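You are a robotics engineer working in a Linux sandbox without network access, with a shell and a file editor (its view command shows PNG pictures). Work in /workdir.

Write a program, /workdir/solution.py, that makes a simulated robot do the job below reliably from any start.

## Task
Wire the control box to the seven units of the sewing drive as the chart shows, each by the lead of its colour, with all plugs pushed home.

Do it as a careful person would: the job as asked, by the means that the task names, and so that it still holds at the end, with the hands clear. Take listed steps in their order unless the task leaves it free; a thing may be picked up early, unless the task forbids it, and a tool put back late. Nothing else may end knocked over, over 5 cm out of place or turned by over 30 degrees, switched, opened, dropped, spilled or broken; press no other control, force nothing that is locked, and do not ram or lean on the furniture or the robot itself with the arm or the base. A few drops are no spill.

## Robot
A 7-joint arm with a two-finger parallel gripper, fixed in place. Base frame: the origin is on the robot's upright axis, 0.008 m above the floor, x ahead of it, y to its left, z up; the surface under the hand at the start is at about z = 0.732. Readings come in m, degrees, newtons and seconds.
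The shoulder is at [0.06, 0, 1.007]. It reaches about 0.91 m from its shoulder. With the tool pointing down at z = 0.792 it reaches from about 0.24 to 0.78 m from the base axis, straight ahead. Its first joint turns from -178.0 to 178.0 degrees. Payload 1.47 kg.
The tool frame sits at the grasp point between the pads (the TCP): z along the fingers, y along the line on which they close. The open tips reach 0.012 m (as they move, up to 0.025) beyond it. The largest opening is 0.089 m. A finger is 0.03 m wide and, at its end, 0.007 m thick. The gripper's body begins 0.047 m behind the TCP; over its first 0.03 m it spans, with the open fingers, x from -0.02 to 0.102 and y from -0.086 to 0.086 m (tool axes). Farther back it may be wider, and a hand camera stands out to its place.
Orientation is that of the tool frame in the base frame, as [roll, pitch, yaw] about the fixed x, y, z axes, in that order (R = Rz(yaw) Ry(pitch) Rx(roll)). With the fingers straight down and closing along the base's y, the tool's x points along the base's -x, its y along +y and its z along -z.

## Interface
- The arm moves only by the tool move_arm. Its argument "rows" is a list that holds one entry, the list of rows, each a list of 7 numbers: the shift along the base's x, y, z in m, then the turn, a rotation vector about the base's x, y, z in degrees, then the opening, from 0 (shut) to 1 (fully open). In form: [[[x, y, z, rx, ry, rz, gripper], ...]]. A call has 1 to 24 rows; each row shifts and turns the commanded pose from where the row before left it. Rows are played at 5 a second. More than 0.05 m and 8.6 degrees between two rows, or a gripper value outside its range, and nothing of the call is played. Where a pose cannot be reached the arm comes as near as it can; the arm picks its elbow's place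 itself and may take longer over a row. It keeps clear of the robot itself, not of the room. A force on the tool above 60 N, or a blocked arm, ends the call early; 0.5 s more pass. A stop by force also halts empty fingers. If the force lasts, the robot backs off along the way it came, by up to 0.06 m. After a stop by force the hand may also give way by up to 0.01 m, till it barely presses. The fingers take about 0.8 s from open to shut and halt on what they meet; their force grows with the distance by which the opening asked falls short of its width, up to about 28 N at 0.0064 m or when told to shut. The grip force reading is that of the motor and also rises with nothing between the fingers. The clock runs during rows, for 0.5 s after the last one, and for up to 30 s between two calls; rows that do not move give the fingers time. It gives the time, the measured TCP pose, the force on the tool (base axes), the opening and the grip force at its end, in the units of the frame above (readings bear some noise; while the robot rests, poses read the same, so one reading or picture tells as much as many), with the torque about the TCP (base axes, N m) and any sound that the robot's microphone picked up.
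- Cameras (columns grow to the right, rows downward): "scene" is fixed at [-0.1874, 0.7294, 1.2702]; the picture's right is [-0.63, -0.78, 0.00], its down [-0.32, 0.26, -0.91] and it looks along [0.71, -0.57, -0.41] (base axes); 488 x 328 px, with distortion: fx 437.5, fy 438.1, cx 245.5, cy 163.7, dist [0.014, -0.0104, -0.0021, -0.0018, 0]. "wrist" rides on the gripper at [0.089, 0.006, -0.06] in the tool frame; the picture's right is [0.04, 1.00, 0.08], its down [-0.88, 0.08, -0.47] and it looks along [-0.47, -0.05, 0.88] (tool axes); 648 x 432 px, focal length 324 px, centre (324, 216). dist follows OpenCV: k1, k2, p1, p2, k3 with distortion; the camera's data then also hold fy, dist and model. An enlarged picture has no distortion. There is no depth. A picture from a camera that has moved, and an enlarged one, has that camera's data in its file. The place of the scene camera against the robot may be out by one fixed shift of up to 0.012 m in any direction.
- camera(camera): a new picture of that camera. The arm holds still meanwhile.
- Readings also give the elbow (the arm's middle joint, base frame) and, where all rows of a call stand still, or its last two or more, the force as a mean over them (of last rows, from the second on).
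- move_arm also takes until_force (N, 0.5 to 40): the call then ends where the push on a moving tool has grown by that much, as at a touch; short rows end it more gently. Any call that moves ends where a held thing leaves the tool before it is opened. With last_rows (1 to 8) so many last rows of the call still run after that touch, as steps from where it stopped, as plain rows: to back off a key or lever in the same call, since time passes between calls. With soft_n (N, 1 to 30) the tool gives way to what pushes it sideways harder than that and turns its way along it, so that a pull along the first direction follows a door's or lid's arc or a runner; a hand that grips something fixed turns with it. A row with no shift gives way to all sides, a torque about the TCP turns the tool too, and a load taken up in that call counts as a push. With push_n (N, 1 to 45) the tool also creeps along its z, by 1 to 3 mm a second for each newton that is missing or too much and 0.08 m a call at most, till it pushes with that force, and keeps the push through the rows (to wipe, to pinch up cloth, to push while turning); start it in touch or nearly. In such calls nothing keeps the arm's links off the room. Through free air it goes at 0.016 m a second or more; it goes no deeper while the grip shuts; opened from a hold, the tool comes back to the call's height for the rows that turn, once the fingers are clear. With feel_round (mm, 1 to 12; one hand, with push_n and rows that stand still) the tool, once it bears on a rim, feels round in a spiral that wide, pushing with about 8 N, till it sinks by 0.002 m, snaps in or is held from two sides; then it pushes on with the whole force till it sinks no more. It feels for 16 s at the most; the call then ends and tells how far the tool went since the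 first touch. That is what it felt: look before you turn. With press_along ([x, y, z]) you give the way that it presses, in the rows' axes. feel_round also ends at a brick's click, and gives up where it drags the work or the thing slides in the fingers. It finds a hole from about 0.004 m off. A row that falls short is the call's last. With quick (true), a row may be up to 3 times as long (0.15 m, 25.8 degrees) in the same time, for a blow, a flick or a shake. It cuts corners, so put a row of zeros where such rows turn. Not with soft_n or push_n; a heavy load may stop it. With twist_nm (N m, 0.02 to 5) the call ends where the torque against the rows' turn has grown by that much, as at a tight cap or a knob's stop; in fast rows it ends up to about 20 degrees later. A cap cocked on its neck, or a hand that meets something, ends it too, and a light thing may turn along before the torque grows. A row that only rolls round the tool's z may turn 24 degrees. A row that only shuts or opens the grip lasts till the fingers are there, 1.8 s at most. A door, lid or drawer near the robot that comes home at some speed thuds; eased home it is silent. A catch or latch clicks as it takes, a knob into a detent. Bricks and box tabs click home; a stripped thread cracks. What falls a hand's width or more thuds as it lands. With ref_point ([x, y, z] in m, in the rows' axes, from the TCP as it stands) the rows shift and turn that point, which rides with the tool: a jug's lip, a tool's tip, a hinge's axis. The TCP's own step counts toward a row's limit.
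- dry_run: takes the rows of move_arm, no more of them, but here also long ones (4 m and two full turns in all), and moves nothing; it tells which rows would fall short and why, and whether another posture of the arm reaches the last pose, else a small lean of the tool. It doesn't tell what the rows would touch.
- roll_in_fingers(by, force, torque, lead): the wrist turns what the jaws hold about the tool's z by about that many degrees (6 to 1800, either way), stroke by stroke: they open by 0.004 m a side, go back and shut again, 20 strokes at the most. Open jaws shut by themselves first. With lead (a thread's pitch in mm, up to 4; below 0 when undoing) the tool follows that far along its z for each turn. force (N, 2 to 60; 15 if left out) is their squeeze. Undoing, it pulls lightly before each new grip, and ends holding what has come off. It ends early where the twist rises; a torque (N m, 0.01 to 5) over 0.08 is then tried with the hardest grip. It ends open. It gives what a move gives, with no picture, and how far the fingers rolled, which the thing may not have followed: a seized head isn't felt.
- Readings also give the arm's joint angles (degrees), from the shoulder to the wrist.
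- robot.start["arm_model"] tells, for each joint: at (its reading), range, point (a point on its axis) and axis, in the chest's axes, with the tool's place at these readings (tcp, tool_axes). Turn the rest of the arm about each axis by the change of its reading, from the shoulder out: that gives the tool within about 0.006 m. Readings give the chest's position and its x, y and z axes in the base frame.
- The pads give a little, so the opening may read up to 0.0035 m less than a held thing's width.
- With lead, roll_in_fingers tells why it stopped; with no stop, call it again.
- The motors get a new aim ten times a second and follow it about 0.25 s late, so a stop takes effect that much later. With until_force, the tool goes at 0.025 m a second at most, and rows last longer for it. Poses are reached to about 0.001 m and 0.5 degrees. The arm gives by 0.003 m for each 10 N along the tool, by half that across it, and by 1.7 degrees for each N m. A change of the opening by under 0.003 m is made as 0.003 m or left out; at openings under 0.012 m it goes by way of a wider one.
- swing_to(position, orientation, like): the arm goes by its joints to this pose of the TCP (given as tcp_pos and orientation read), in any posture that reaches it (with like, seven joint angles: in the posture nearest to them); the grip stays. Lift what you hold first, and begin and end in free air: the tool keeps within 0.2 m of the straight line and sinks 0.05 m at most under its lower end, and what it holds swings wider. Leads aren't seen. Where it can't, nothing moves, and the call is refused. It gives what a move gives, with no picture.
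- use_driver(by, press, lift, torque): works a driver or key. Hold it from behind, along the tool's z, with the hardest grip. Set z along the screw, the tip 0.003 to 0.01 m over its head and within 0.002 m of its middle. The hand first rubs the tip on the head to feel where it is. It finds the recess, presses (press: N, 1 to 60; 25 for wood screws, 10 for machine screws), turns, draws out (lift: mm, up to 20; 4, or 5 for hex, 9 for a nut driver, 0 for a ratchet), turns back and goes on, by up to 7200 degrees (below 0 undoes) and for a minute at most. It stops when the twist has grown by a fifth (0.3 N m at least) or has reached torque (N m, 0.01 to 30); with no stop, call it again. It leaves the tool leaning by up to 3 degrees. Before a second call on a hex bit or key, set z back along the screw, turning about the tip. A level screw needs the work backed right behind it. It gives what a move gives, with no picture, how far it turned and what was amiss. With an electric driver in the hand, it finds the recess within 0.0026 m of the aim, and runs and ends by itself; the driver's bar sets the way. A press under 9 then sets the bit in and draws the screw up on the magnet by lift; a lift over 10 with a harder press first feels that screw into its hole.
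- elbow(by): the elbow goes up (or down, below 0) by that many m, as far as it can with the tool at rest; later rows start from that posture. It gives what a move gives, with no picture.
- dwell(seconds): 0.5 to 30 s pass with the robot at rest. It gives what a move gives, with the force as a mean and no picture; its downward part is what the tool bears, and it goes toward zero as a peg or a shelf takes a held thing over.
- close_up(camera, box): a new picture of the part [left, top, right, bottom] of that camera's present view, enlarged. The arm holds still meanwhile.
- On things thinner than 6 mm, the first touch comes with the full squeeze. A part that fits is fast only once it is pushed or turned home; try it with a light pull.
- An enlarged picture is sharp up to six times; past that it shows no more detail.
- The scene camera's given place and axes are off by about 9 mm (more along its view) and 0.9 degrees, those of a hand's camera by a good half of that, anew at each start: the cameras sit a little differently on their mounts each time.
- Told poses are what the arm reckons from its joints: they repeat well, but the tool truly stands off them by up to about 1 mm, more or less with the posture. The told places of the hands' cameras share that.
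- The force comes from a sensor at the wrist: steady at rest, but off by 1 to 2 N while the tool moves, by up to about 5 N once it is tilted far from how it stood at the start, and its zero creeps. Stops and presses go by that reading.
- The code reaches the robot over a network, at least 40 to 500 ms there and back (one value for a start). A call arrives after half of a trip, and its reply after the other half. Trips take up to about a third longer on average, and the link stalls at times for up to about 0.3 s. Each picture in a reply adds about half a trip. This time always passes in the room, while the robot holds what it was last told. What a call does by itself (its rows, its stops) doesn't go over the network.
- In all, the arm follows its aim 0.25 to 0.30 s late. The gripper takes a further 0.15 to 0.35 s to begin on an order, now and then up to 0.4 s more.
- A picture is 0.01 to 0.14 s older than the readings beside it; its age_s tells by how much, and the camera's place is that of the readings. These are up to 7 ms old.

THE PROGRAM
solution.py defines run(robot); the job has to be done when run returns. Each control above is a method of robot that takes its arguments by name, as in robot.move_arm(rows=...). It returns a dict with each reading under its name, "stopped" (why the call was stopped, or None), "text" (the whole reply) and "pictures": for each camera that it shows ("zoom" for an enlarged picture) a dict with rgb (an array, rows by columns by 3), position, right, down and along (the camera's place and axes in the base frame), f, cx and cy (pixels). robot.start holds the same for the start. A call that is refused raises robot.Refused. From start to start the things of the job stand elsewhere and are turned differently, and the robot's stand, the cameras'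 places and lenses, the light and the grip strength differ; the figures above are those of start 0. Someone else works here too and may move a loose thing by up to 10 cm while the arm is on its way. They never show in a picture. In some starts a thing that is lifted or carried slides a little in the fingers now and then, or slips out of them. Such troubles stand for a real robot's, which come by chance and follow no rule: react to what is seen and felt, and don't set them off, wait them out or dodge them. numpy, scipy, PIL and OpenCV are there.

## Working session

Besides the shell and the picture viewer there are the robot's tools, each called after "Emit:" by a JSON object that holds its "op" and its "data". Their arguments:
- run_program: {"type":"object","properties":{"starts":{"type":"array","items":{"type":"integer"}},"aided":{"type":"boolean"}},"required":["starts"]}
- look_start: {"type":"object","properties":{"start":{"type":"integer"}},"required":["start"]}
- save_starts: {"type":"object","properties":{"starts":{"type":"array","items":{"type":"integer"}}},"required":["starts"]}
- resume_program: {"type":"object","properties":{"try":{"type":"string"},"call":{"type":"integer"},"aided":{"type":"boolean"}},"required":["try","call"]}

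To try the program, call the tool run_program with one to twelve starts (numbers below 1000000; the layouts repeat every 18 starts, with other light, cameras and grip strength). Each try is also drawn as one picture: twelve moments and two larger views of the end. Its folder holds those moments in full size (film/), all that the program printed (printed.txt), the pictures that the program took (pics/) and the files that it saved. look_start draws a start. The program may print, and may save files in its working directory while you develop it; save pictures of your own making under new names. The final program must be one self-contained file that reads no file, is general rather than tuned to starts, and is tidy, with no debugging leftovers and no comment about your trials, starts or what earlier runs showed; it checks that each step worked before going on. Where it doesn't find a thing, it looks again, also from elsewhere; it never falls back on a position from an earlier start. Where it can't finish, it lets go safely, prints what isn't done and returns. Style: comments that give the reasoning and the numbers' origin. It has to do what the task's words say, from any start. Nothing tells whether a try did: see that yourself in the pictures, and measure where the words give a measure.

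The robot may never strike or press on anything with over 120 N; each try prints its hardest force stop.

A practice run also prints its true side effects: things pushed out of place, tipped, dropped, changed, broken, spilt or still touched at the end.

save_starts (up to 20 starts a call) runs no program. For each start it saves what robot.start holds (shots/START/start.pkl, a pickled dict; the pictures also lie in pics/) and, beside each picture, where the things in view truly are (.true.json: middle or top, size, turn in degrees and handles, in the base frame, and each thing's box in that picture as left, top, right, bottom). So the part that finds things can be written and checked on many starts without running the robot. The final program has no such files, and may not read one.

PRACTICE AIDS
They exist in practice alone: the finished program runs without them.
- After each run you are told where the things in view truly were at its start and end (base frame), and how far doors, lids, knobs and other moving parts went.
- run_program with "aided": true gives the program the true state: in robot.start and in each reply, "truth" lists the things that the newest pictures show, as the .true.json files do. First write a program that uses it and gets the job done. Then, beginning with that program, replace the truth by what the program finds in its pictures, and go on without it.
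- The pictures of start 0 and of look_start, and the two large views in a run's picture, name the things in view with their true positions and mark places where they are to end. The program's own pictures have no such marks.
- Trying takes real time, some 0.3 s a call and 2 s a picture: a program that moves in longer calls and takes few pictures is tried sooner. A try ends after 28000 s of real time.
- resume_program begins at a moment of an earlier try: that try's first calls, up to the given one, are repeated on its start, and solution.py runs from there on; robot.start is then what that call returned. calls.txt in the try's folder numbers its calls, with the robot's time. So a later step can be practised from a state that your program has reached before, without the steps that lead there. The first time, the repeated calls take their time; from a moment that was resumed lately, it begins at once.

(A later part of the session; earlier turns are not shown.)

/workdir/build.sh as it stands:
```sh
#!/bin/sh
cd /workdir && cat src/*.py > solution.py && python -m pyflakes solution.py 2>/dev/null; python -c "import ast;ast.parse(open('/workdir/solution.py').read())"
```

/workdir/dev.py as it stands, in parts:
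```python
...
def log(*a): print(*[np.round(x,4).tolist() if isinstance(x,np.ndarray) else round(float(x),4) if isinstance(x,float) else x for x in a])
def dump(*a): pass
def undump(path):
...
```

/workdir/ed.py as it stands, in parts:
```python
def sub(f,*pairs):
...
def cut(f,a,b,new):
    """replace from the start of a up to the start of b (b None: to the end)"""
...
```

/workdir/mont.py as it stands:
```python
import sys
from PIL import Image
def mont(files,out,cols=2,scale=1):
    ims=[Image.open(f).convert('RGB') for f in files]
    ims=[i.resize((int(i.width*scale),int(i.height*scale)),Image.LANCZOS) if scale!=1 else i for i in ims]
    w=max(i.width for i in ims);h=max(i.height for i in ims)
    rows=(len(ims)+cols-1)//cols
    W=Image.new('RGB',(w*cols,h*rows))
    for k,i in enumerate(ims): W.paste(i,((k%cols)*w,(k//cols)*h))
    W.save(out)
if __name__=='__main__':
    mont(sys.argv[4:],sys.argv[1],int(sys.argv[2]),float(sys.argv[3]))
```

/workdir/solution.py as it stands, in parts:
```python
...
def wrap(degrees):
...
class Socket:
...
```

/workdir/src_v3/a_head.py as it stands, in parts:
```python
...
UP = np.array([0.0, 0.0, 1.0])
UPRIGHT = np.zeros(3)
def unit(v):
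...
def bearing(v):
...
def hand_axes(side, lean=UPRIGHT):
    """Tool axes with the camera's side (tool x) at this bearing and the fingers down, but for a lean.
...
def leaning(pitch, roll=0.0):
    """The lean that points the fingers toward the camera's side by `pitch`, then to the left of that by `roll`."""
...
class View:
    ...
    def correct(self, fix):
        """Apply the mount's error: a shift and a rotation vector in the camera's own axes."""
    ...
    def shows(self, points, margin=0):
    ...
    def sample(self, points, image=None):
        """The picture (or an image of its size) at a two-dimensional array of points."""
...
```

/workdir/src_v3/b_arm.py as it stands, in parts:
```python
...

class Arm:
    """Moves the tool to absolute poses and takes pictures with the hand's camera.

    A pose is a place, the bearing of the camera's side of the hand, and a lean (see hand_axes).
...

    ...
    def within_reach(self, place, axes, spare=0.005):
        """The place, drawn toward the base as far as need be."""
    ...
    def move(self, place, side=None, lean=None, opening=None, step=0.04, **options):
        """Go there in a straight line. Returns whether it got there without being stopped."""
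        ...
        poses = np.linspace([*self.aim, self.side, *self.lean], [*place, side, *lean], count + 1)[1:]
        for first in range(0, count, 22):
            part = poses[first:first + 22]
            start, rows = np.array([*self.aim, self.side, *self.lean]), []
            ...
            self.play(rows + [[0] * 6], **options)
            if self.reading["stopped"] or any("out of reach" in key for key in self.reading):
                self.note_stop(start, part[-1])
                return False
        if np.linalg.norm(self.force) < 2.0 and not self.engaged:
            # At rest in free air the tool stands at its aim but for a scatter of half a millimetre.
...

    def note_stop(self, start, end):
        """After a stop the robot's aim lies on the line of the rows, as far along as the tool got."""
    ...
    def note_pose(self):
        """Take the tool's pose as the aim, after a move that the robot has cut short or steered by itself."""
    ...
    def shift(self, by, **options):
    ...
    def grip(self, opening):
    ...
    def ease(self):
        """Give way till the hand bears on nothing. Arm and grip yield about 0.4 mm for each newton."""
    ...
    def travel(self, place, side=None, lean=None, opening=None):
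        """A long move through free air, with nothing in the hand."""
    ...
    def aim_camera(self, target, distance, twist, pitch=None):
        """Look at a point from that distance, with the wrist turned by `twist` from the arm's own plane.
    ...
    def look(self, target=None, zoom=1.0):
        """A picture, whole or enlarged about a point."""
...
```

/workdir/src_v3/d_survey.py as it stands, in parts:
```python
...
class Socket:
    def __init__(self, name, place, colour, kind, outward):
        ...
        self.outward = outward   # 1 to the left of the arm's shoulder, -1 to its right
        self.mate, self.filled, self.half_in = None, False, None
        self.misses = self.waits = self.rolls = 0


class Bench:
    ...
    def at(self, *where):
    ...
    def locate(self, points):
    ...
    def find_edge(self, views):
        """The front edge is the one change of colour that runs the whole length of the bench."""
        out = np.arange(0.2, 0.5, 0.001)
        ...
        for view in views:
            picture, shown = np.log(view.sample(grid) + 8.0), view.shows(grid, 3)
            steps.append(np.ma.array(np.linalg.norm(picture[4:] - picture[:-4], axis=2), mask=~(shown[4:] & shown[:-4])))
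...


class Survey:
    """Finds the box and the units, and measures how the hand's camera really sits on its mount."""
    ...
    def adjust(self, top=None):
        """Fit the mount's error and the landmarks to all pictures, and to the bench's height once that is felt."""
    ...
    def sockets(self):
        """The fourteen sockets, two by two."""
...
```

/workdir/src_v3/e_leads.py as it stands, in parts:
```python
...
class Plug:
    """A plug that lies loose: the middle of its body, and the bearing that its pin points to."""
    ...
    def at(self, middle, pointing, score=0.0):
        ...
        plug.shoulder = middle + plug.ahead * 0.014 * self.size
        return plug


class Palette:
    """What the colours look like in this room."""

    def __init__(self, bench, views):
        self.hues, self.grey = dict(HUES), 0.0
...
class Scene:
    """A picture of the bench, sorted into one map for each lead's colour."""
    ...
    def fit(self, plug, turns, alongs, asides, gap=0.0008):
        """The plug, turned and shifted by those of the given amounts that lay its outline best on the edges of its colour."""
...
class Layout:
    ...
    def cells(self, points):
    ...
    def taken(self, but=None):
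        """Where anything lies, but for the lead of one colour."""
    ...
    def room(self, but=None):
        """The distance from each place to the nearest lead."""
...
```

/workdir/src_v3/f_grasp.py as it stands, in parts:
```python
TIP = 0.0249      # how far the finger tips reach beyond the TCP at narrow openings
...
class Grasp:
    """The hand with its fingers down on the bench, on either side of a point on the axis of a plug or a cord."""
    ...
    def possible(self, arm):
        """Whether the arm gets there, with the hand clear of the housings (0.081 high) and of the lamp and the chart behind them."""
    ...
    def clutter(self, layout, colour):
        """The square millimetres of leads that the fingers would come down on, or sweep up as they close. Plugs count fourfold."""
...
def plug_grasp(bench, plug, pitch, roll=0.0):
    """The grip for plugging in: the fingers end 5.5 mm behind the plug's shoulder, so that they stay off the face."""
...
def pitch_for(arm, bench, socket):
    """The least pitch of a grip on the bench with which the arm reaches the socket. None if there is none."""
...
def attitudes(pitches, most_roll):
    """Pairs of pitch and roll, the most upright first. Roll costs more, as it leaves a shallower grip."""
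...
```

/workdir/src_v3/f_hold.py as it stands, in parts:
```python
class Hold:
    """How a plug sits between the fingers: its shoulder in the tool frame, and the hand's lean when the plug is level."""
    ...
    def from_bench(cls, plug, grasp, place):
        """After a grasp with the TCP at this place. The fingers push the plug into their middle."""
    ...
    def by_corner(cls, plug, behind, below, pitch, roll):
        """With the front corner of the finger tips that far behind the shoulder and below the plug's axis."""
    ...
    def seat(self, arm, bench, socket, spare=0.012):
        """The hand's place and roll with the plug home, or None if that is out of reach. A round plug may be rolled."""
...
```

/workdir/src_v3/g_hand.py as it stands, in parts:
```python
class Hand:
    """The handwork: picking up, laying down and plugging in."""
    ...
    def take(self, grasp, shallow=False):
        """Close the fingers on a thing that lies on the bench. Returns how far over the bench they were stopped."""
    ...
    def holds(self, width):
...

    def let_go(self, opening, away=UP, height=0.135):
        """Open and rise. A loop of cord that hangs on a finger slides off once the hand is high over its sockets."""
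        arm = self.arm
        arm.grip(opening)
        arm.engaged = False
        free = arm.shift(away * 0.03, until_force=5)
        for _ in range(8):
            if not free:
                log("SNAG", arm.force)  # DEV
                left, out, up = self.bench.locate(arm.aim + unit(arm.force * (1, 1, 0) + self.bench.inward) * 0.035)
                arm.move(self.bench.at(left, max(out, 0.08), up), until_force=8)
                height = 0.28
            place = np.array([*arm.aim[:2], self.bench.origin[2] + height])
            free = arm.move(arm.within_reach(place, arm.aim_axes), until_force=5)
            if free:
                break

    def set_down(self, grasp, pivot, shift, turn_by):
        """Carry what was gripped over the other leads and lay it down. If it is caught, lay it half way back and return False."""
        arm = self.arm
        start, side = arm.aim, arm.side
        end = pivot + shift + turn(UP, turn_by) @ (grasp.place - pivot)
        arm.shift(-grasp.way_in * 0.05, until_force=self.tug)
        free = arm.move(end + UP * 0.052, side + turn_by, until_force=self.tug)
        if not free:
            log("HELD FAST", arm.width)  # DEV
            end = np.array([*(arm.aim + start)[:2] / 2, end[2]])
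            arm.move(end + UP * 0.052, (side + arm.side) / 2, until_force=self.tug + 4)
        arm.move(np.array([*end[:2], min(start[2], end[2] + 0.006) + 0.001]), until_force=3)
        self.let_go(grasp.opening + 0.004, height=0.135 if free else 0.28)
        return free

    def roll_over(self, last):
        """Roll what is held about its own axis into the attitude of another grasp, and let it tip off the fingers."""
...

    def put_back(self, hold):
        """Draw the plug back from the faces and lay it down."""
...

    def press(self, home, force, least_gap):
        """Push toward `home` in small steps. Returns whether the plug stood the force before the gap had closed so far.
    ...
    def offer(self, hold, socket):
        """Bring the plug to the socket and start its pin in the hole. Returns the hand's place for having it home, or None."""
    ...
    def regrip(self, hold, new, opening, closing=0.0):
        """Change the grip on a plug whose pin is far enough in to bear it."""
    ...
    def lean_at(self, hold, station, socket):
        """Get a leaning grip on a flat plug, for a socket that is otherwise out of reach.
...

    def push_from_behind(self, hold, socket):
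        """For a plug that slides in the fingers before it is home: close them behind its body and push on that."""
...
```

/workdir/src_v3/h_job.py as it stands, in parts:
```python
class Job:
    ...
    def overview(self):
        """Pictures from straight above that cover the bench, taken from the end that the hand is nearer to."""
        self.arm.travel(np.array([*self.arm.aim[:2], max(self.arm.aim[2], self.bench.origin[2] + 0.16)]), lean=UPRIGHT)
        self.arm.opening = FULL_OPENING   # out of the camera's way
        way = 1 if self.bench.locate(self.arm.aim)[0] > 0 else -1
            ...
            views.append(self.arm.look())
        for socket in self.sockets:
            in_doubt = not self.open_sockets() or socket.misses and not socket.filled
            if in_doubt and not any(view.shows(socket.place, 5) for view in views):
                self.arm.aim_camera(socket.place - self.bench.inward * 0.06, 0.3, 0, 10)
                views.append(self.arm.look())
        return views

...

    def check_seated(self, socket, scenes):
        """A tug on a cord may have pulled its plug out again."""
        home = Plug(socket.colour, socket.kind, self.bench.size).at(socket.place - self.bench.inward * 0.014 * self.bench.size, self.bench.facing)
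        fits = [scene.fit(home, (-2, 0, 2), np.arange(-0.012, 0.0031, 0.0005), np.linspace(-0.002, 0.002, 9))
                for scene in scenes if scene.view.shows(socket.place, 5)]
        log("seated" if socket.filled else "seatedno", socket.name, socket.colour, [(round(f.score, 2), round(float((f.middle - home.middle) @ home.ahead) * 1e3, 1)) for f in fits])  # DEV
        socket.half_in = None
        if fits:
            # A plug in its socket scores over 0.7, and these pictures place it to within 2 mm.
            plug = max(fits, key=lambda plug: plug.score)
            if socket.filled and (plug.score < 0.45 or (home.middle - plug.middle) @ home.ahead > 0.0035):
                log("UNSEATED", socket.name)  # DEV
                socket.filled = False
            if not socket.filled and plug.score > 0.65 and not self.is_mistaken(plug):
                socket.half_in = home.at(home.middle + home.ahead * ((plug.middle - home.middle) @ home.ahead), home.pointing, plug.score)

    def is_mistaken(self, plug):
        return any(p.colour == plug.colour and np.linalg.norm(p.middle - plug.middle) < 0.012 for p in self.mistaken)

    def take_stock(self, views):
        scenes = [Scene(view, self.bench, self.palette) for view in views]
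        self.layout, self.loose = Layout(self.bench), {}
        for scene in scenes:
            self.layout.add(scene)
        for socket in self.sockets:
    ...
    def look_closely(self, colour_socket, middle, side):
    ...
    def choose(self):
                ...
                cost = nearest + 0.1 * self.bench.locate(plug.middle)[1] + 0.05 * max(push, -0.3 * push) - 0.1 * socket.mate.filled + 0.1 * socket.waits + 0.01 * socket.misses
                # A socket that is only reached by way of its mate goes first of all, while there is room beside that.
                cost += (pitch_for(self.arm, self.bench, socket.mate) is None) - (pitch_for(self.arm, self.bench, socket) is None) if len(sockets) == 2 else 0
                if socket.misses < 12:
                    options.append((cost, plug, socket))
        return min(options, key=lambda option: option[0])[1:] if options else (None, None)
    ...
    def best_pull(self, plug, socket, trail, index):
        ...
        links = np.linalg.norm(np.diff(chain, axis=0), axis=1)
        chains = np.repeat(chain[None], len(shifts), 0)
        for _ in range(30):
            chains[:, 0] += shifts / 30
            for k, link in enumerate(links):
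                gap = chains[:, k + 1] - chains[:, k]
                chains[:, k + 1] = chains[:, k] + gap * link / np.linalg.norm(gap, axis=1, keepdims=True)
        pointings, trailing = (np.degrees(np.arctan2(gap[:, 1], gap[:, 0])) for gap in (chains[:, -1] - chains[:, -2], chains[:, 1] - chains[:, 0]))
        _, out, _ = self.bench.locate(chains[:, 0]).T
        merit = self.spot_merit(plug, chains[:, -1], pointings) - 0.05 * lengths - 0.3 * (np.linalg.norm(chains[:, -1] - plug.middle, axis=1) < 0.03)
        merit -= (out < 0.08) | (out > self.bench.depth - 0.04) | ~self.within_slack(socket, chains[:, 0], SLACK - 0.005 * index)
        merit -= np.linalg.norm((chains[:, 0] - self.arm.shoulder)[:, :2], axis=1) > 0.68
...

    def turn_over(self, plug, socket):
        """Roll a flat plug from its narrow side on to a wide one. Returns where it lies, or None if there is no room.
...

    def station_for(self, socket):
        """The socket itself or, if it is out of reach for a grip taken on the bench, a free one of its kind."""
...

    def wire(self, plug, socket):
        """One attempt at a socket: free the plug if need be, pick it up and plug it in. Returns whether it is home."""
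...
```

```bash
cd /workdir && cat > /tmp/e.py <<'EOF'
from ed import *
sub('d_survey.py',('''        """The front edge is the one change of colour that runs the whole length of the bench."""''',
'''        """The front edge is the one change of colour that runs the whole length of the bench. A median wipes out the cords."""'''),
("picture, shown = np.log(view.sample(grid) + 8.0), view.shows(grid, 3)","picture, shown = np.log(ndimage.median_filter(view.sample(grid), (31, 1, 1)) + 8.0), view.shows(grid, 3)"),
("""        self.mate, self.filled, self.half_in = None, False, None
""","""        self.mate, self.filled, self.tugged, self.half_in = None, False, False, None
"""))
sub('b_arm.py',('''

class Arm:''','''

class Caught(Exception):
    """A move through what should be free air met something. Its arguments are the pose at which it began."""


class Arm:'''),
("""        for first in range(0, count, 22):
""","""        before, force, free = (self.aim, self.side, self.lean), self.force, not (options or self.engaged)
        for first in range(0, count, 22):
"""),
("""            if self.reading["stopped"] or any("out of reach" in key for key in self.reading):
                self.note_stop(start, part[-1])
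                return False
""","""            short = self.reading["stopped"] or any("out of reach" in key for key in self.reading)
            if short:
                self.note_stop(start, part[-1])
            # Tilting the hand changes the force reading by 5 N at most.
            if free and (min(np.linalg.norm(self.force - force), np.linalg.norm(self.force)) > 6 or "force" in str(short)):
                raise Caught(*before)
            if short:
                return False
"""))
cut('g_hand.py','    def let_go(','    def set_down(','''    def let_go(self, opening, away=UP, height=0.135):
        """Open and rise. A loop of cord that hangs on a finger slides off once the hand is turned, high over its sockets."""
        arm = self.arm
        arm.grip(opening)
        arm.engaged = False
        free, way = arm.shift(away * 0.03, until_force=5), -np.copysign(1, arm.side - bearing(arm.aim))
        for _ in range(8):
            if not free:
                log("SNAG", arm.force)  # DEV
                left, out, up = self.bench.locate(arm.aim + unit(arm.force * (1, 1, 0) + self.bench.inward) * 0.035)
                twist = np.clip(arm.side - bearing(arm.aim) + 50 * way * (up > 0.12), -165, 165)
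                arm.ease()
                arm.move(self.bench.at(left, max(out, 0.08), up), bearing(arm.aim) + twist, until_force=8)
                height = 0.28
            place = np.array([*arm.aim[:2], self.bench.origin[2] + height])
            free = arm.move(arm.within_reach(place, arm.aim_axes), until_force=5)
            if free:
                break

    def get_clear(self, place, side, lean):
        """After a move that met something: go back the same way, lay down what is held, and rise."""
        arm = self.arm
        log("CAUGHT", arm.force)  # DEV
        arm.ease()
        arm.move(place, side, lean, until_force=10)
        if arm.opening == 0 and arm.width > 0.002:
            arm.move(np.array([*arm.aim[:2], self.bench.origin[2] + TIP]), until_force=3)
        self.let_go(0.04, height=0.28)

''')
cut('g_hand.py','    def roll_over(','    def put_back(','''    def tip_and_take(self, slanted, grasp):
        """Take a flat plug that stands on its narrow side. Returns how far over the bench the fingers were stopped.

        Fingers that close on it aslant tip it over. The twist in its cord would roll it back once
        it is let go, so they only loosen by 1.5 mm while they slide into the usual grasp.
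        """
        arm = self.arm
        self.take(slanted)
        if not self.holds(grasp.width):
            return np.inf
        upright = Grasp(self.bench, slanted.point, slanted.side, grasp.width)
        arm.shift(UP * 0.006)
        arm.move(upright.place + UP * 0.01, lean=UPRIGHT)
        arm.move(upright.place + UP * 0.001, until_force=3)
        arm.ease()
        arm.grip(arm.width + 0.0015)
        arm.move(grasp.place + UP * 0.003, lean=grasp.lean, step=0.003)
        arm.move(grasp.place - UP * 0.004, until_force=3)
        arm.ease()
        arm.grip(0.0)
        log("tipped", (arm.place - grasp.place)[2], arm.width, grasp.width)  # DEV
        return (arm.place - grasp.place)[2]

''')
cut('g_hand.py','    def push_from_behind(',None,'''    def push_from_behind(self, hold, socket, opening):
        """For a plug that slides in the fingers before it is home: close them behind its body and push on that."""
        arm, plug = self.arm, hold.plug
        log("REAR PUSH")  # DEV
        # How far it has slid is not known, so take it to be hardly in, and feel forward for the body.
        gap = (socket.place - arm.place - arm.axes @ hold.shoulder) @ self.bench.inward
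        hold.shoulder = hold.shoulder + hold.ahead * (gap - plug.pin + 0.001)
        behind = Hold.by_corner(plug, 0.028 * plug.size, 0.0025, hold.pitch, -np.degrees(np.arcsin(arm.aim_axes[2, 1])))
        self.regrip(hold, behind, opening, 0.008)
        home = socket.place - arm.aim_axes @ behind.shoulder
        self.press(home, 5, -0.004)
        arm.grip(0.0)
        self.press(home, 20 if "snap" in arm.heard else 46, -0.005)
        arm.ease()

    def push_home(self, hold, socket):
        """Put the held plug into the socket, push it till it snaps in, and let go. Returns whether it did."""
        arm, opening = self.arm, self.arm.width + 0.007
        home = self.offer(hold, socket)
        if home is None:
            self.put_back(hold)
            return False
        firm = self.press(home, 36, max(-0.003, 0.0015 - hold.overhang))
        arm.ease()
        if "snap" not in arm.heard:   # a plug that the grip holds askew snaps in as it is let go
            arm.grip(opening)
        if not (firm and "snap" in arm.heard):
            self.push_from_behind(hold, socket, opening)
        log("RESULT", socket.name, socket.colour, "snap" in arm.heard)  # DEV
        self.release(opening)
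        return "snap" in arm.heard

    def release(self, opening):
        """Leave a plug in its socket, by a way that passes its neighbours and the housing."""
        fingers = self.arm.axes[:, 2]
        self.let_go(opening, unit(UP - fingers) if abs(self.arm.axes[2, 1]) < 0.1 else -fingers)

    def plug_in(self, plug, grasp, socket, station):
        """Put the plug that has just been gripped into the socket, by way of a station if need be. Returns whether it snapped home."""
        arm, inward = self.arm, self.bench.inward
        hold = Hold.from_bench(plug, grasp, arm.place)
        arm.shift(-grasp.way_in * 0.06 - inward * max(0.0, 0.06 - self.bench.locate(arm.aim)[1]) * 0.5, until_force=self.tug)
        reaching = hold if station is socket else self.lean_at(hold, station, socket)
        if reaching is None:
            self.put_back(hold)
            return False
        return self.push_home(reaching, socket)

    def reseat(self, plug, socket):
        """Pull at a plug that may be only half in its socket, and plug it in anew if it comes. Returns whether it is home."""
        arm, opening = self.arm, plug.width + 0.009
        pitch = pitch_for(arm, self.bench, socket)
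        hold = Hold.by_corner(plug, 0.0055, 0.003, pitch, 0.0) if pitch else Hold.by_corner(plug, 0.005, 0, 22, 33 * socket.outward)
        home, roll = hold.seat(arm, self.bench, socket) or hold.seat(arm, self.bench, socket, -1.0)
        lean = leaning(hold.pitch, roll)
        place, axes = home + plug.shoulder - socket.place, hand_axes(self.bench.facing, lean)
        arm.travel(arm.within_reach(place + UP * 0.1, axes), self.bench.facing, lean, opening)
        arm.move(place - axes[:, 2] * 0.025)
        if arm.move(place, until_force=5):
            arm.engaged, arm.heard = True, ""
            arm.grip(0.0)
        width = arm.width
        log("RESEAT", arm.width, arm.force)  # DEV
        if not plug.width - 0.002 < width < plug.width + 0.005:
            self.release(opening)
            return False
        if arm.shift(-self.bench.inward * 0.028, until_force=20) and self.holds(width):
            return self.push_home(hold, socket)
        # It holds fast. A last push makes sure that this is not just a tight hole.
        arm.ease()
        self.push_from_behind(hold, socket, opening)
        self.release(opening)
        socket.tugged = True
        return True
''')
sub('h_job.py',("""        self.arm.travel(np.array([*self.arm.aim[:2], max(self.arm.aim[2], self.bench.origin[2] + 0.16)]), lean=UPRIGHT)
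""","""        above = np.array([*self.arm.aim[:2], max(self.arm.aim[2], self.bench.origin[2] + 0.16)])
        self.arm.travel(self.arm.within_reach(above, hand_axes(self.arm.side), 0.02), lean=UPRIGHT)
"""),
("""        for socket in self.sockets:
            in_doubt = not self.open_sockets() or socket.misses and not socket.filled
            if in_doubt and not any(view.shows(socket.place, 5) for view in views):
                self.arm.aim_camera(socket.place - self.bench.inward * 0.06, 0.3, 0, 10)
                views.append(self.arm.look())
""",""))
cut('h_job.py','    def check_seated(','    def is_mistaken(','''    def check_seated(self, socket, scenes):
        """Whether a plug is in the socket, and how far: a tug on a cord may have pulled it out again."""
        home = Plug(socket.colour, socket.kind, self.bench.size).at(socket.place - self.bench.inward * 0.014 * self.bench.size, self.bench.facing)
        scenes, socket.half_in = [scene for scene in scenes if scene.view.shows(socket.place, 5)], None
        if not (scenes or not self.open_sockets() or socket.misses and not socket.filled):
            return
        for last_look in (not scenes, True):
            if last_look:
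                self.arm.aim_camera(socket.place - self.bench.inward * 0.06, 0.3, 0, 10)
                scenes.append(Scene(self.arm.look(), self.bench, self.palette))
            fits = [scene.fit(home, (-2, 0, 2), np.arange(-0.012, 0.0031, 0.0005), np.linspace(-0.002, 0.002, 9)) for scene in scenes]
            log("seated" if socket.filled else "seatedno", socket.name, socket.colour, [(round(f.score, 2), round(float((f.middle - home.middle) @ home.ahead) * 1e3, 1)) for f in fits])  # DEV
            # A plug scores over 0.6 and an empty socket under 0.25. These pictures place a plug to within 2 mm.
            gap = min(((home.middle - plug.middle) @ home.ahead for plug in fits if plug.score > 0.42), default=np.inf)
            if socket.filled and gap < (0.006 if socket.tugged else 0.0035):
                return
            if last_look or not socket.filled:
                break
        if socket.filled: log("UNSEATED", socket.name)  # DEV
        socket.filled = False
        if gap < np.inf and max(plug.score for plug in fits) > 0.55 and socket.waits < 3:
            socket.half_in = home.at(home.middle - home.ahead * gap, home.pointing)

''')
sub('h_job.py',("""                # A socket that is only reached by way of its mate goes first of all, while there is room beside that.
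                cost += (pitch_for(self.arm, self.bench, socket.mate) is None) - (pitch_for(self.arm, self.bench, socket) is None) if len(sockets) == 2 else 0
""","""                # A socket that is only reached by way of its mate goes first of all, while there is room beside that.
                if len(sockets) == 2:
                    cost += (pitch_for(self.arm, self.bench, socket.mate) is None) - (pitch_for(self.arm, self.bench, socket) is None)
"""),
("""        chains = np.repeat(chain[None], len(shifts), 0)
        for _ in range(30):
            chains[:, 0] += shifts / 30
""","""        chains, drawn = np.repeat(chain[None], len(shifts), 0), np.zeros(len(shifts))
        for _ in range(30):
            chains[:, 0] += shifts / 30
"""),
("""                chains[:, k + 1] = chains[:, k] + gap * link / np.linalg.norm(gap, axis=1, keepdims=True)
""","""                chains[:, k + 1] = chains[:, k] + gap * link / np.linalg.norm(gap, axis=1, keepdims=True)
            drawn += np.linalg.norm(gap, axis=1) - link
"""),
("""        merit -= (out < 0.08) | (out > self.bench.depth - 0.04)""","""        # It is a gain to get the plug out from under the leads that cross it or its cord.
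        line = np.array([plug.middle + plug.ahead * along for along in np.arange(0.025, -0.021, -0.005)] + [point for point, _, _ in trail[:index]])
        crossed = np.cumsum(self.layout.taken(plug.colour)[self.layout.cells(line)])
        merit += 0.003 * np.minimum(np.interp(drawn, 0.005 * np.arange(len(line)), crossed), 10)
        merit -= (out < 0.08) | (out > self.bench.depth - 0.04)"""))
cut('h_job.py','    def turn_over(','    def station_for(','')
cut('h_job.py','    def wire(',None,'''    def grasps_for(self, plug, least_pitch, way):
        """The grasp for plugging in and, for a flat plug on its narrow side, the slanted one before it. None if there is no room."""
        options = (plug_grasp(self.bench, plug.laid_flat(), pitch, roll)
                   for pitch, roll in attitudes({least_pitch, max(least_pitch, 17)}, 0 if plug.kind == "flat" else 16))
        grasp = next((g for g in options if g.possible(self.arm)), None)
        log("plan", least_pitch, plug.on_edge, grasp and (grasp.pitch, grasp.roll, grasp.clutter(self.layout, plug.colour)), self.covered(plug))  # DEV
        # A cord along a whole finger makes about 130 square millimetres. Mostly it rolls aside, or can be drawn aside.
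        if grasp is None or grasp.clutter(self.layout, plug.colour) > (60 if plug.on_edge else 220):
            return None
        if not plug.on_edge:
            return None, grasp
        options = (Grasp(self.bench, plug.middle, plug.pointing, 0.016, 0, roll * way) for roll in (28, -28))
        slanted = next((g for g in options if g.possible(self.arm) and g.clutter(self.layout, plug.colour) < 50), None)
        return slanted and (slanted, grasp)

    def find_again(self, plug, socket):
        """A plug that has been moved to about this place: as it is seen from close by, or else where it seems to be."""
        seen = self.look_closely(socket, plug.middle, plug.pointing)
        if seen is None:
            self.take_stock(self.overview())
            plug = min(self.loose[socket.colour], key=lambda p: np.linalg.norm(p.middle - plug.middle), default=None)
            seen = plug and self.look_closely(socket, plug.middle, plug.pointing)
        return seen, plug

    def wire(self, plug, socket):
        """One attempt at a socket: free the plug if need be, pick it up and plug it in. Returns whether it is home."""
        station = self.station_for(socket)
        if station is None:
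            return False
        seen, fumbled = self.look_closely(socket, plug.middle, plug.pointing), False
        for attempt in range(socket.misses, socket.misses + 6):
            ways = [self.move_by_cord]
            if seen:
                plug = seen
                grasps = self.grasps_for(plug, pitch_for(self.arm, self.bench, station), (-1) ** socket.grasps)
                covered = self.covered(plug) >= 12 + 6 * attempt
                if grasps and not (fumbled or covered):
                    slanted, grasp = grasps
                    socket.grasps += 1
                    height = self.hand.tip_and_take(slanted, grasp) if slanted else self.hand.take(grasp)
                    if height < 0.0025 and self.hand.holds(grasp.width):
                        return self.hand.plug_in(plug.laid_flat(), grasp, socket, station)
                    self.hand.let_go(grasp.opening + 0.002, -grasp.way_in)
                    ways = [lambda *_: (plug.middle, plug.pointing)]
                else:
                    # What lies under other leads is drawn out by its cord. Every third time the other way goes first.
                    ways.insert(int(covered != (attempt % 3 == 2)), self.move_by_body)
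                fumbled = len(ways) == 1
            elif plug is None or plug.score > 0:
                self.mistaken += [plug] if plug else []
                return False
            moved = next(filter(None, (way(plug, socket) for way in ways)), None)
            if moved is None:
                return False
            seen, plug = self.find_again(plug.at(*moved), socket)
        return False

    def prepare(self):
        """Find the sockets, read the chart and measure the bench. Returns pictures of the leads."""
        survey = Survey(self.arm)
        survey.run()
        self.bench = survey.bench
        views = self.overview()
        self.bench.find_edge(views)
        self.palette = Palette(self.bench, views)
        self.take_stock(views)
        depth = self.bench.depth
        survey.adjust(self.feel_bench())
        self.bench, self.sockets = survey.bench, survey.sockets()
        self.bench.depth = depth
        self.hand = Hand(self.arm, self.bench)
        return [view.correct(self.arm.fix) for view in views]

    def next_step(self, views):
        """See how things stand and work on one socket. Returns False when there is nothing left to try."""
        self.take_stock(views)
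        dump(f"stock{self.arm.reading['time']:06.0f}", (views, self.bench, self.palette, [(s.name, s.place, s.colour, s.kind, s.filled) for s in self.sockets]))  # DEV
        if self.arm.reading["time"] > 2500: return False  # DEV
        plug, socket = next(((s.half_in, s) for s in self.sockets if s.half_in), None) or self.choose()
        if plug is None:
            return False
        log("=====", self.arm.reading["time"], socket.name, socket.colour)  # DEV
        self.hand.tug = min(8 + 2 * socket.misses, 14)
        try:
            socket.filled = self.hand.reseat(plug, socket) if socket.half_in else self.wire(plug, socket)
        finally:
            # A socket that was missed steps back till another one is done, which may have made room.
            socket.misses, socket.waits = socket.misses + (not socket.filled), socket.waits + 1
            for other in self.sockets if socket.filled else ():
                other.waits = 0
        return True

    def run(self):
        views = self.prepare()
        for _ in range(60):
            try:
                if not self.next_step(views or self.overview()):
                    break
            except Caught as caught:
                self.hand.get_clear(*caught.args)
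            views = None


def run(robot):
    job = Job(robot)
    try:
        job.run()
    except (Trouble, Caught, robot.Refused) as trouble:
        print("Stopped:", "the hand met something" if isinstance(trouble, Caught) else trouble)
        if job.hand:
            job.arm.note_pose()
            job.hand.get_clear(job.arm.aim, job.arm.side, job.arm.lean)
    if not job.sockets:
        print("Not done: no lead is plugged in.")
    for socket in job.open_sockets():
        print(f"Not done: the {socket.colour} lead is not in {socket.name}.")
''')
sub('d_survey.py',("self.misses = self.waits = self.rolls = 0","self.misses = self.waits = self.grasps = 0"))
sub('e_leads.py',("""        return plug


class Palette""","""        return plug

    def laid_flat(self):
        return Plug(self.colour, self.kind, self.size).at(self.middle, self.pointing, self.score)


class Palette"""))
EOF
python3 -c "import sys;sys.path.insert(0,'.');exec(open('/tmp/e.py').read())" && ./build.sh && python3 -c "import solution" && cat > t31.py <<'EOF'
exec(open('dev.py').read())
for r in sorted(glob.glob('runs/02[12]_start*')):
    views,bench,pal,S=undump(sorted(glob.glob(r+'/stock*.pkl'))[0])
    d=bench.depth;bench.find_edge(views)
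    self=bench
    out = np.arange(0.2, 0.5, 0.001)
    grid_ = self.at(np.arange(-0.4, 0.4, 0.004)[None], out[:, None], 0)
    steps = []
    for view in views:
        picture, shown = np.log(ndimage.median_filter(view.sample(grid_), (31, 1, 1)) + 8.0), view.shows(grid_, 3)
        steps.append(np.ma.array(np.linalg.norm(picture[4:] - picture[:-4], axis=2), mask=~(shown[4:] & shown[:-4])))
    steps = np.ma.hstack(steps);p=np.ma.median(steps, axis=1).filled(0) * (steps.count(1) > 100);k=p.argmax();q=p.copy();q[max(0,k-6):k+7]=0
    print(r[-11:],round(d,3),round(bench.depth,3),p.max().round(3),q.max().round(3),out[2+q.argmax()].round(3))
EOF
python3 t31.py; python3 t30.py 2>&1 | grep '^by cord\|Error\|File' | sed -n '15,22p;37,48p'
```

```text
/021_start1 0.334 0.334 0.528 0.038 0.245
021_start10 0.329 0.329 0.379 0.02 0.392
021_start12 0.334 0.334 0.65 0.029 0.388
021_start13 0.331 0.332 0.761 0.026 0.389
/021_start2 0.332 0.332 0.744 0.034 0.222
/021_start3 0.331 0.332 0.502 0.025 0.219
/021_start4 0.331 0.331 0.45 0.055 0.209
/021_start5 0.333 0.333 0.305 0.035 0.395
/021_start7 0.331 0.333 0.223 0.027 0.209
/021_start8 0.333 0.333 0.311 0.021 0.292
/022_start0 0.331 0.331 0.803 0.018 0.435
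022_start10 0.329 0.33 0.375 0.021 0.393
022_start11 0.334 0.334 0.69 0.025 0.373
022_start13 0.331 0.332 0.739 0.023 0.388
022_start14 0.332 0.332 0.54 0.017 0.366
022_start15 0.333 0.333 0.734 0.038 0.368
022_start16 0.333 0.333 0.706 0.025 0.416
022_start17 0.331 0.332 0.265 0.026 0.209
/022_start3 0.332 0.332 0.513 0.025 0.22
/022_start5 0.333 0.334 0.305 0.034 0.393
/022_start6 0.334 0.333 0.561 0.047 0.211
/022_start9 0.233 0.331 0.29 0.027 0.22
by cord [0.2869, 0.1856, 0.0022] [0.038, 0.0124, 0.0] [0.3689, 0.2122, 0.006] 1.9976 0.028 0.0012
by cord [-0.0295, 0.1053, 0.0022] [-0.1425, 0.0727, 0.0] [-0.0497, 0.1161, 0.006] 4.0 0.0436 0.0066
by cord [-0.0151, 0.2238, 0.0022] [0.0218, -0.0336, 0.0] [-0.1409, 0.2223, 0.006] -52.6448 0.0035 0.0078
by cord [0.2874, 0.2738, 0.0022] [0.0399, 0.0021, 0.0] [0.3731, 0.2764, 0.006] 13.738 0.028 0.0012
by cord [-0.2558, 0.2609, 0.0022] [-0.0399, -0.0021, 0.0] [-0.3343, 0.2799, 0.006] -60.0 0.028 0.0012
by cord [0.1441, 0.3127, 0.0022] [0.196, -0.0999, 0.0] [0.2982, 0.2347, 0.006] 60.0 0.0012 0.0012
by cord [0.1136, 0.2018, 0.0022] [0.0042, -0.0799, 0.0] [0.1846, 0.1931, 0.006] 60.0 0.0287 0.0054
by cord [-0.2178, 0.196, 0.0022] [-0.0247, 0.0761, 0.0] [-0.2491, 0.2099, 0.006] 60.0 0.035 0.0024
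by cord [0.1586, 0.0959, 0.0022] [-0.0449, 0.0398, 0.0] [0.1696, 0.1005, 0.006] -12.0271 0.032 0.0024
by cord [-0.1039, 0.1047, 0.0022] [0.1502, 0.0992, 0.0] [-0.0897, 0.1293, 0.006] 55.9779 0.036 0.0078
by cord [-0.0734, 0.2288, 0.0022] [0.012, 0.0588, 0.0] [-0.0838, 0.2474, 0.006] 60.0 0.0305 0.0012
by cord [0.3444, 0.2351, 0.0022] [0.0036, -0.0599, 0.0] [0.3633, 0.2178, 0.006] 60.0 0.033 0.0012
by cord [0.0759, 0.3275, 0.0022] [0.0716, -0.0358, 0.0] [0.1729, 0.2944, 0.006] 60.0 0.0165 0.0024
by cord [-0.3006, 0.2553, 0.0022] [-0.0379, -0.0126, 0.0] [-0.383, 0.2278, 0.006] 4.0 0.028 0.0012
by cord [-0.038, 0.1014, 0.0022] [-0.0443, 0.1328, 0.0] [-0.0679, 0.14, 0.006] 60.0 0.0045 0.0046
by cord [0.3162, 0.159, 0.0022] [0.0268, 0.0537, 0.0] [0.3408, 0.1673, 0.006] -60.0 0.027 0.0012
by cord [-0.2013, 0.1559, 0.0022] [-0.0316, 0.0949, 0.0] [-0.2301, 0.1965, 0.006] 60.0 0.0306 0.0018
by cord [0.1971, 0.2491, 0.0022] [0.1138, 0.0379, 0.0] [0.3137, 0.2766, 0.006] 60.0 0.0179 0.0028
```

```bash
cd /workdir && cat > resume_tail.py <<'EOF'
def run(robot):
    import pickle, glob, json
    RUN, T = open('/workdir/resume.txt').read().split()[:2]
    def conv(o):
        if isinstance(o,list): return [conv(a) for a in o]
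        if isinstance(o,dict):
            d={k:conv(a) for k,a in o.items() if k!='__c'}
            if '__c' in o:
                x=object.__new__(globals()[o['__c']]);x.__dict__.update(d);return x
            return d
        return o
    f=min(glob.glob(f'/workdir/runs/{RUN}/stock*.pkl'),key=lambda f:abs(int(f[-10:-4])-float(T)))
    views,bench,pal,S=conv(pickle.load(open(f,'rb')))
    st=pickle.load(open(sorted(glob.glob('/workdir/shots/*/start.pkl'))[0],'rb'))
    now=dict(robot.move_arm(rows=[[[0]*6+[1]]]));now['pictures']=robot.camera(camera='wrist')['pictures'];now['arm_model']=st['arm_model']
    robot.start.update(now)
    job=Job(robot);arm=job.arm
    arm.side=bearing(arm.place)+wrap(arm.side-bearing(arm.place));arm.note_pose()
    v=views[0];arm.fix=np.concatenate([v.told_axes.T@(v.place-v.told_place),Rotation.from_matrix(v.told_axes.T@v.axes).as_rotvec()])
    job.bench,job.palette=bench,pal
    job.sockets=[Socket(n,p,c,k,np.sign((p-arm.shoulder)@bench.left)) for n,p,c,k,fl in S]
    for s,x in zip(job.sockets,S): s.filled=x[4]
    for a,b in zip(job.sockets[::2],job.sockets[1::2]): a.mate,b.mate=b,a
    job.hand=Hand(arm,bench);job.prepare=lambda:None
    exec(open('/workdir/resume_body.py').read(),{**globals(),**locals()})
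EOF
cat > resume_body.py <<'EOF'
job.next_step(job.overview())
for name in ('port 1','the unit for port 4'):
    s=next(s for s in job.sockets if s.name==name)
    job.take_stock(job.overview())
    if s.filled:
        p=Plug(s.colour,s.kind,bench.size).at(s.place-bench.inward*0.014*bench.size,bench.facing)
        log('reseat ->',job.hand.reseat(p,s))
job.take_stock(job.overview())
EOF
echo 022_start15 870 > resume.txt; sed -n 486,494p runs/022_start15/calls.txt | cut -c1-80; ./build.sh; cat resume_tail.py >> solution.py
```

```text
486 863.5 s move_arm
487 863.9 s camera
488 866.7 s move_arm
489 867.0 s camera
490 869.8 s move_arm
491 870.1 s camera
492 875.6 s move_arm
493 876.0 s close_up
494 878.7 s move_arm
```

Emit:
{"op": "resume_program", "data": {"try": "022_start15", "call": 491, "aided": true}}

```text
start 15: the program ran to its end; ended at 1215 s after 202 calls; force stops 1, the hardest at 60 N; side effects: none; picture: runs/023_start15/film.png
truly, at the start (base frame, m): blue lead middle [0.38, 0.238, 0.749]; blue plug middle [0.365, 0.495, 0.752], turned 3.0 degrees; blue plug middle [0.39, -0.018, 0.752], turned -177.0 degrees; green lead middle [0.449, 0.135, 0.749]; green plug middle [0.399, 0.387, 0.752], turned 11.0 degrees; green plug middle [0.497, -0.118, 0.752], turned -168.0 degrees; yellow lead middle [0.321, 0.156, 0.75]; yellow plug middle [0.319, 0.41, 0.752], turned -8.0 degrees; yellow plug middle [0.321, -0.098, 0.752], turned 171.0 degrees; red lead middle [0.432, 0.079, 0.75]; red plug middle [0.463, 0.333, 0.752], turned -5.0 degrees; red plug middle [0.399, -0.174, 0.752], turned 172.0 degrees; white lead middle [0.333, 0.068, 0.751]; white plug middle [0.349, 0.321, 0.752], turned 5.0 degrees; white plug middle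 [0.28, -0.18, 0.752], turned 161.0 degrees; orange lead middle [0.529, 0.214, 0.749]
truly, at the end (base frame, m): blue lead middle [0.416, 0.349, 0.762]; blue plug middle [0.536, 0.491, 0.789], turned -89.0 degrees; blue plug middle [0.43, 0.164, 0.755], turned -115.0 degrees; green lead middle [0.426, 0.235, 0.76]; green plug middle [0.543, 0.301, 0.789], turned -88.0 degrees; green plug middle [0.546, 0.183, 0.789], turned -88.0 degrees; yellow lead middle [0.321, 0.156, 0.75]; yellow plug middle [0.315, 0.41, 0.752], turned -7.0 degrees; yellow plug middle [0.318, -0.099, 0.752], turned 172.0 degrees; red lead middle [0.434, -0.02, 0.768]; red plug middle [0.547, 0.116, 0.789], turned -88.0 degrees; red plug middle [0.556, -0.149, 0.79], turned -100.0 degrees; white lead middle [0.327, 0.067, 0.751]; white plug middle [0.332, 0.32, 0.752], turned 2.0 degrees; white plug middle [0.279, -0.182, 0.752], turned 163.0 degrees; orange lead middle [0.438, 0.035, 0.768]
```

```bash
cd /workdir; grep -v '^    \|^seated\|^truth\|^stock' runs/023_start15/log.txt | cut -c1-400;  grep -v '^seated\|^truth\|^stock' runs/023_start15/log.txt | grep -B8 -A8 'passed' | cut -c1-230
```

```text
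UNSEATED port 5
===== 886.9 port 1 blue
close blue [([0.1307, 0.1976, 0.006], -73, 0.51, '')]
plan 7 False (7, 0, 150) 0
spread 0.0037
spread 0.0038
take 7 0 False height 0.0005 width 0.0185 wanted 0.0139
close blue [([0.1269, 0.1962, 0.006], -73, 0.51, '')]
plan 7 False (7, 0, 13) 1
by body 19 19 0.0 [0.129, 0.155, 0.006] 20.0 0.0269
take 0 0 True height 0.0047 width 0.0179 wanted 0.0139
close blue []
close blue []
close blue [([0.0673, 0.1655, 0.006], -51, 0.58, '')]
plan 7 False (7, 0, 148) 0
spread 0.0031
spread 0.0058
take 7 0 False height 0.0078 width 0.0085 wanted 0.0139
close blue [([0.0609, 0.1604, 0.006], -44, 0.57, '')]
plan 7 False (7, 0, 145) 0
by body 146 146 0.0 [0.0897, 0.1326, 0.006] 20.0 0.0271
take 0 0 True height 0.0049 width 0.0175 wanted 0.0139
close blue [([0.0652, 0.1336, 0.006], -23, 0.69, '')]
plan 7 False (7, 0, 0) 0
take 7 0 False height 0.0005 width 0.0179 wanted 0.0139
close blue [([0.0655, 0.1333, 0.006], -22, 0.51, '')]
plan 7 False (7, 0, 0) 0
by cord [0.1729, 0.1494, 0.0022] [0.0135, -0.0585, 0.0] [0.0858, 0.1592, 0.006] -29.0651 0.0235 0.0078
take 0 0 False height 0.0004 width 0.0 wanted 0.0075
close blue [([0.0536, 0.1316, 0.006], -29, 0.59, '')]
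RESEAT 0.0112 [-0.08, -0.14, 0.16]
REAR PUSH
regrip 0.0081 [0.25, 0.0, 0.03]
profile 6.4:-0(-0,0) 5.2:-0(0,0) 3.3:0(0,-0) 2.0:-0(0,0) 1.3:2(0,0) 1.3:4(-1,1) 1.2:5(0,-0) 1.2:6(-0,0) [-0.5, 1.2, 0.3]
profile 1.3:9(1,2) 1.2:10(-0,1) 1.2:13(1,2) 1.0:15(-0,2) 1.0:18(0,3) 0.9:19(0,1) -1.4:19(1,1) -1.6:21(0,2) -1.6:24(1,3) -1.8:25(-0,1) -1.9:28(0,3) -2.1:30(1,2) -2.2:33(0,4) -2.3:35(1,3) -2.4:36(0,2) -2.6:36(-1,2) -2.5:38(-1,4) -2.6:38(-1,4) -2.7:36(-1,2) -2.8:36(-1,3) -2.8:38(-0,5) -2.9:37(-1,3) -3.0:38(-1,5) -3.1:3(0,2) -3.1:6(0,2) -3.3:7(-0,1) -3.3:10(0,2) -3.4:14(1,3) -3.5:15(0,4) -3.6:18(-0,2)
reseat -> True
    mv 988.3 [0.3864, 0.1854, 0.7782] [180.0, -6.8, -48.9] F [-0.8, -0.9, 0.2] M [0.04, -0.08, 0.01] w 0.0204 [12, 4, 19, 149, -18, 27, 96] {'until_force': 3} stopped in row 1: the force on the tool changed by 
spread 0.0058
    mv 989.5 [0.3865, 0.1854, 0.7784] [180.0, -6.9, -48.9] F [-0.5, -0.7, -0.5] M [0.06, -0.1, 0.01] w 0.0204 [12, 4, 19, 149, -18, 27, 96]   
    mv 991.2 [0.3865, 0.1854, 0.7784] [180.0, -6.9, -48.9] F [-0.5, -0.7, -0.5] M [0.07, -0.09, 0.01] w 0.0464 [12, 4, 19, 149, -18, 27, 96]   
    mv 992.5 [0.3866, 0.1851, 0.7842] [180.0, -6.9, -48.9] F [-0.4, -0.7, -0.6] M [0.08, -0.08, 0.02] w 0.0464 [12, 3, 19, 149, -17, 28, 95]   
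    mv 994.4 [0.3867, 0.1852, 0.7842] [180.0, -6.9, -48.9] F [-0.4, -0.7, -0.5] M [0.08, -0.07, 0.01] w 0.0204 [12, 3, 19, 149, -17, 28, 95]   
    mv 995.8 [0.3865, 0.1849, 0.7802] [180.0, -6.9, -48.9] F [-0.4, -0.7, -0.7] M [0.08, -0.08, 0.01] w 0.0204 [12, 4, 19, 149, -18, 27, 96] {'until_force': 3} stopped in row 1: the force on the tool changed by 
    mv 997.0 [0.3861, 0.1859, 0.7801] [180.0, -6.9, -48.9] F [-0.4, -0.6, -0.6] M [0.08, -0.08, 0.01] w 0.0204 [12, 4, 19, 149, -18, 27, 96]   
    mv 998.6 [0.3862, 0.186, 0.7824] [179.9, -6.8, -48.9] F [-1.2, -0.4, 0.7] M [0.07, -0.06, 0.01] w 0.0085 [12, 4, 19, 149, -18, 28, 96]  stopped in row 1: the force on the tool passed its {'stops so far': '1, the hardest at 60 
take 7 0 False height 0.0078 width 0.0085 wanted 0.0139
    mv 1000.4 [0.3873, 0.1865, 0.7824] [179.9, -6.8, -48.9] F [-0.5, -0.9, -0.4] M [0.1, -0.09, 0.01] w 0.0231 [12, 4, 19, 149, -18, 28, 96]   {'stops so far': '1, the hardest at 60 N'}
    mv 1002.7 [0.3868, 0.1862, 0.8127] [-179.9, -6.9, -48.9] F [-0.6, -0.8, -0.5] M [0.09, -0.1, 0.01] w 0.0231 [12, -2, 20, 148, -11, 33, 91] {'until_force': 5}  {'stops so far': '1, the hardest at 60 N'}
    mv 1006.5 [0.3866, 0.1862, 0.8802] [-179.9, -6.9, -48.9] F [-0.5, -0.7, -0.6] M [0.07, -0.11, 0.01] w 0.0231 [14, -12, 19, 145, -4, 45, 84] {'until_force': 5}  {'stops so far': '1, the hardest at 60 N'}
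    mv 1008.0 [0.3705, 0.2052, 0.8812] [179.8, 0.0, -48.9] F [-0.3, -0.8, -0.6] M [0.09, -0.06, 0.0] w 0.0204 [16, -12, 17, 144, 5, 47, 79]   {'stops so far': '1, the hardest at 60 N'}
close blue [([0.0609, 0.1604, 0.006], -44, 0.57, '')]
plan 7 False (7, 0, 145) 0
by body 146 146 0.0 [0.0897, 0.1326, 0.006] 20.0 0.0271
```

```bash
cd /workdir && python3 pic.py 023_start15 880-1130z 4 .6
```

```text
[('506', '896.3'), ('526', '930.2'), ('538', '955.8'), ('539', '956.5'), ('548', '975.0'), ('568', '1008.3'), ('580', '1033.9'), ('590', '1053.0'), ('600', '1075.8')]
```

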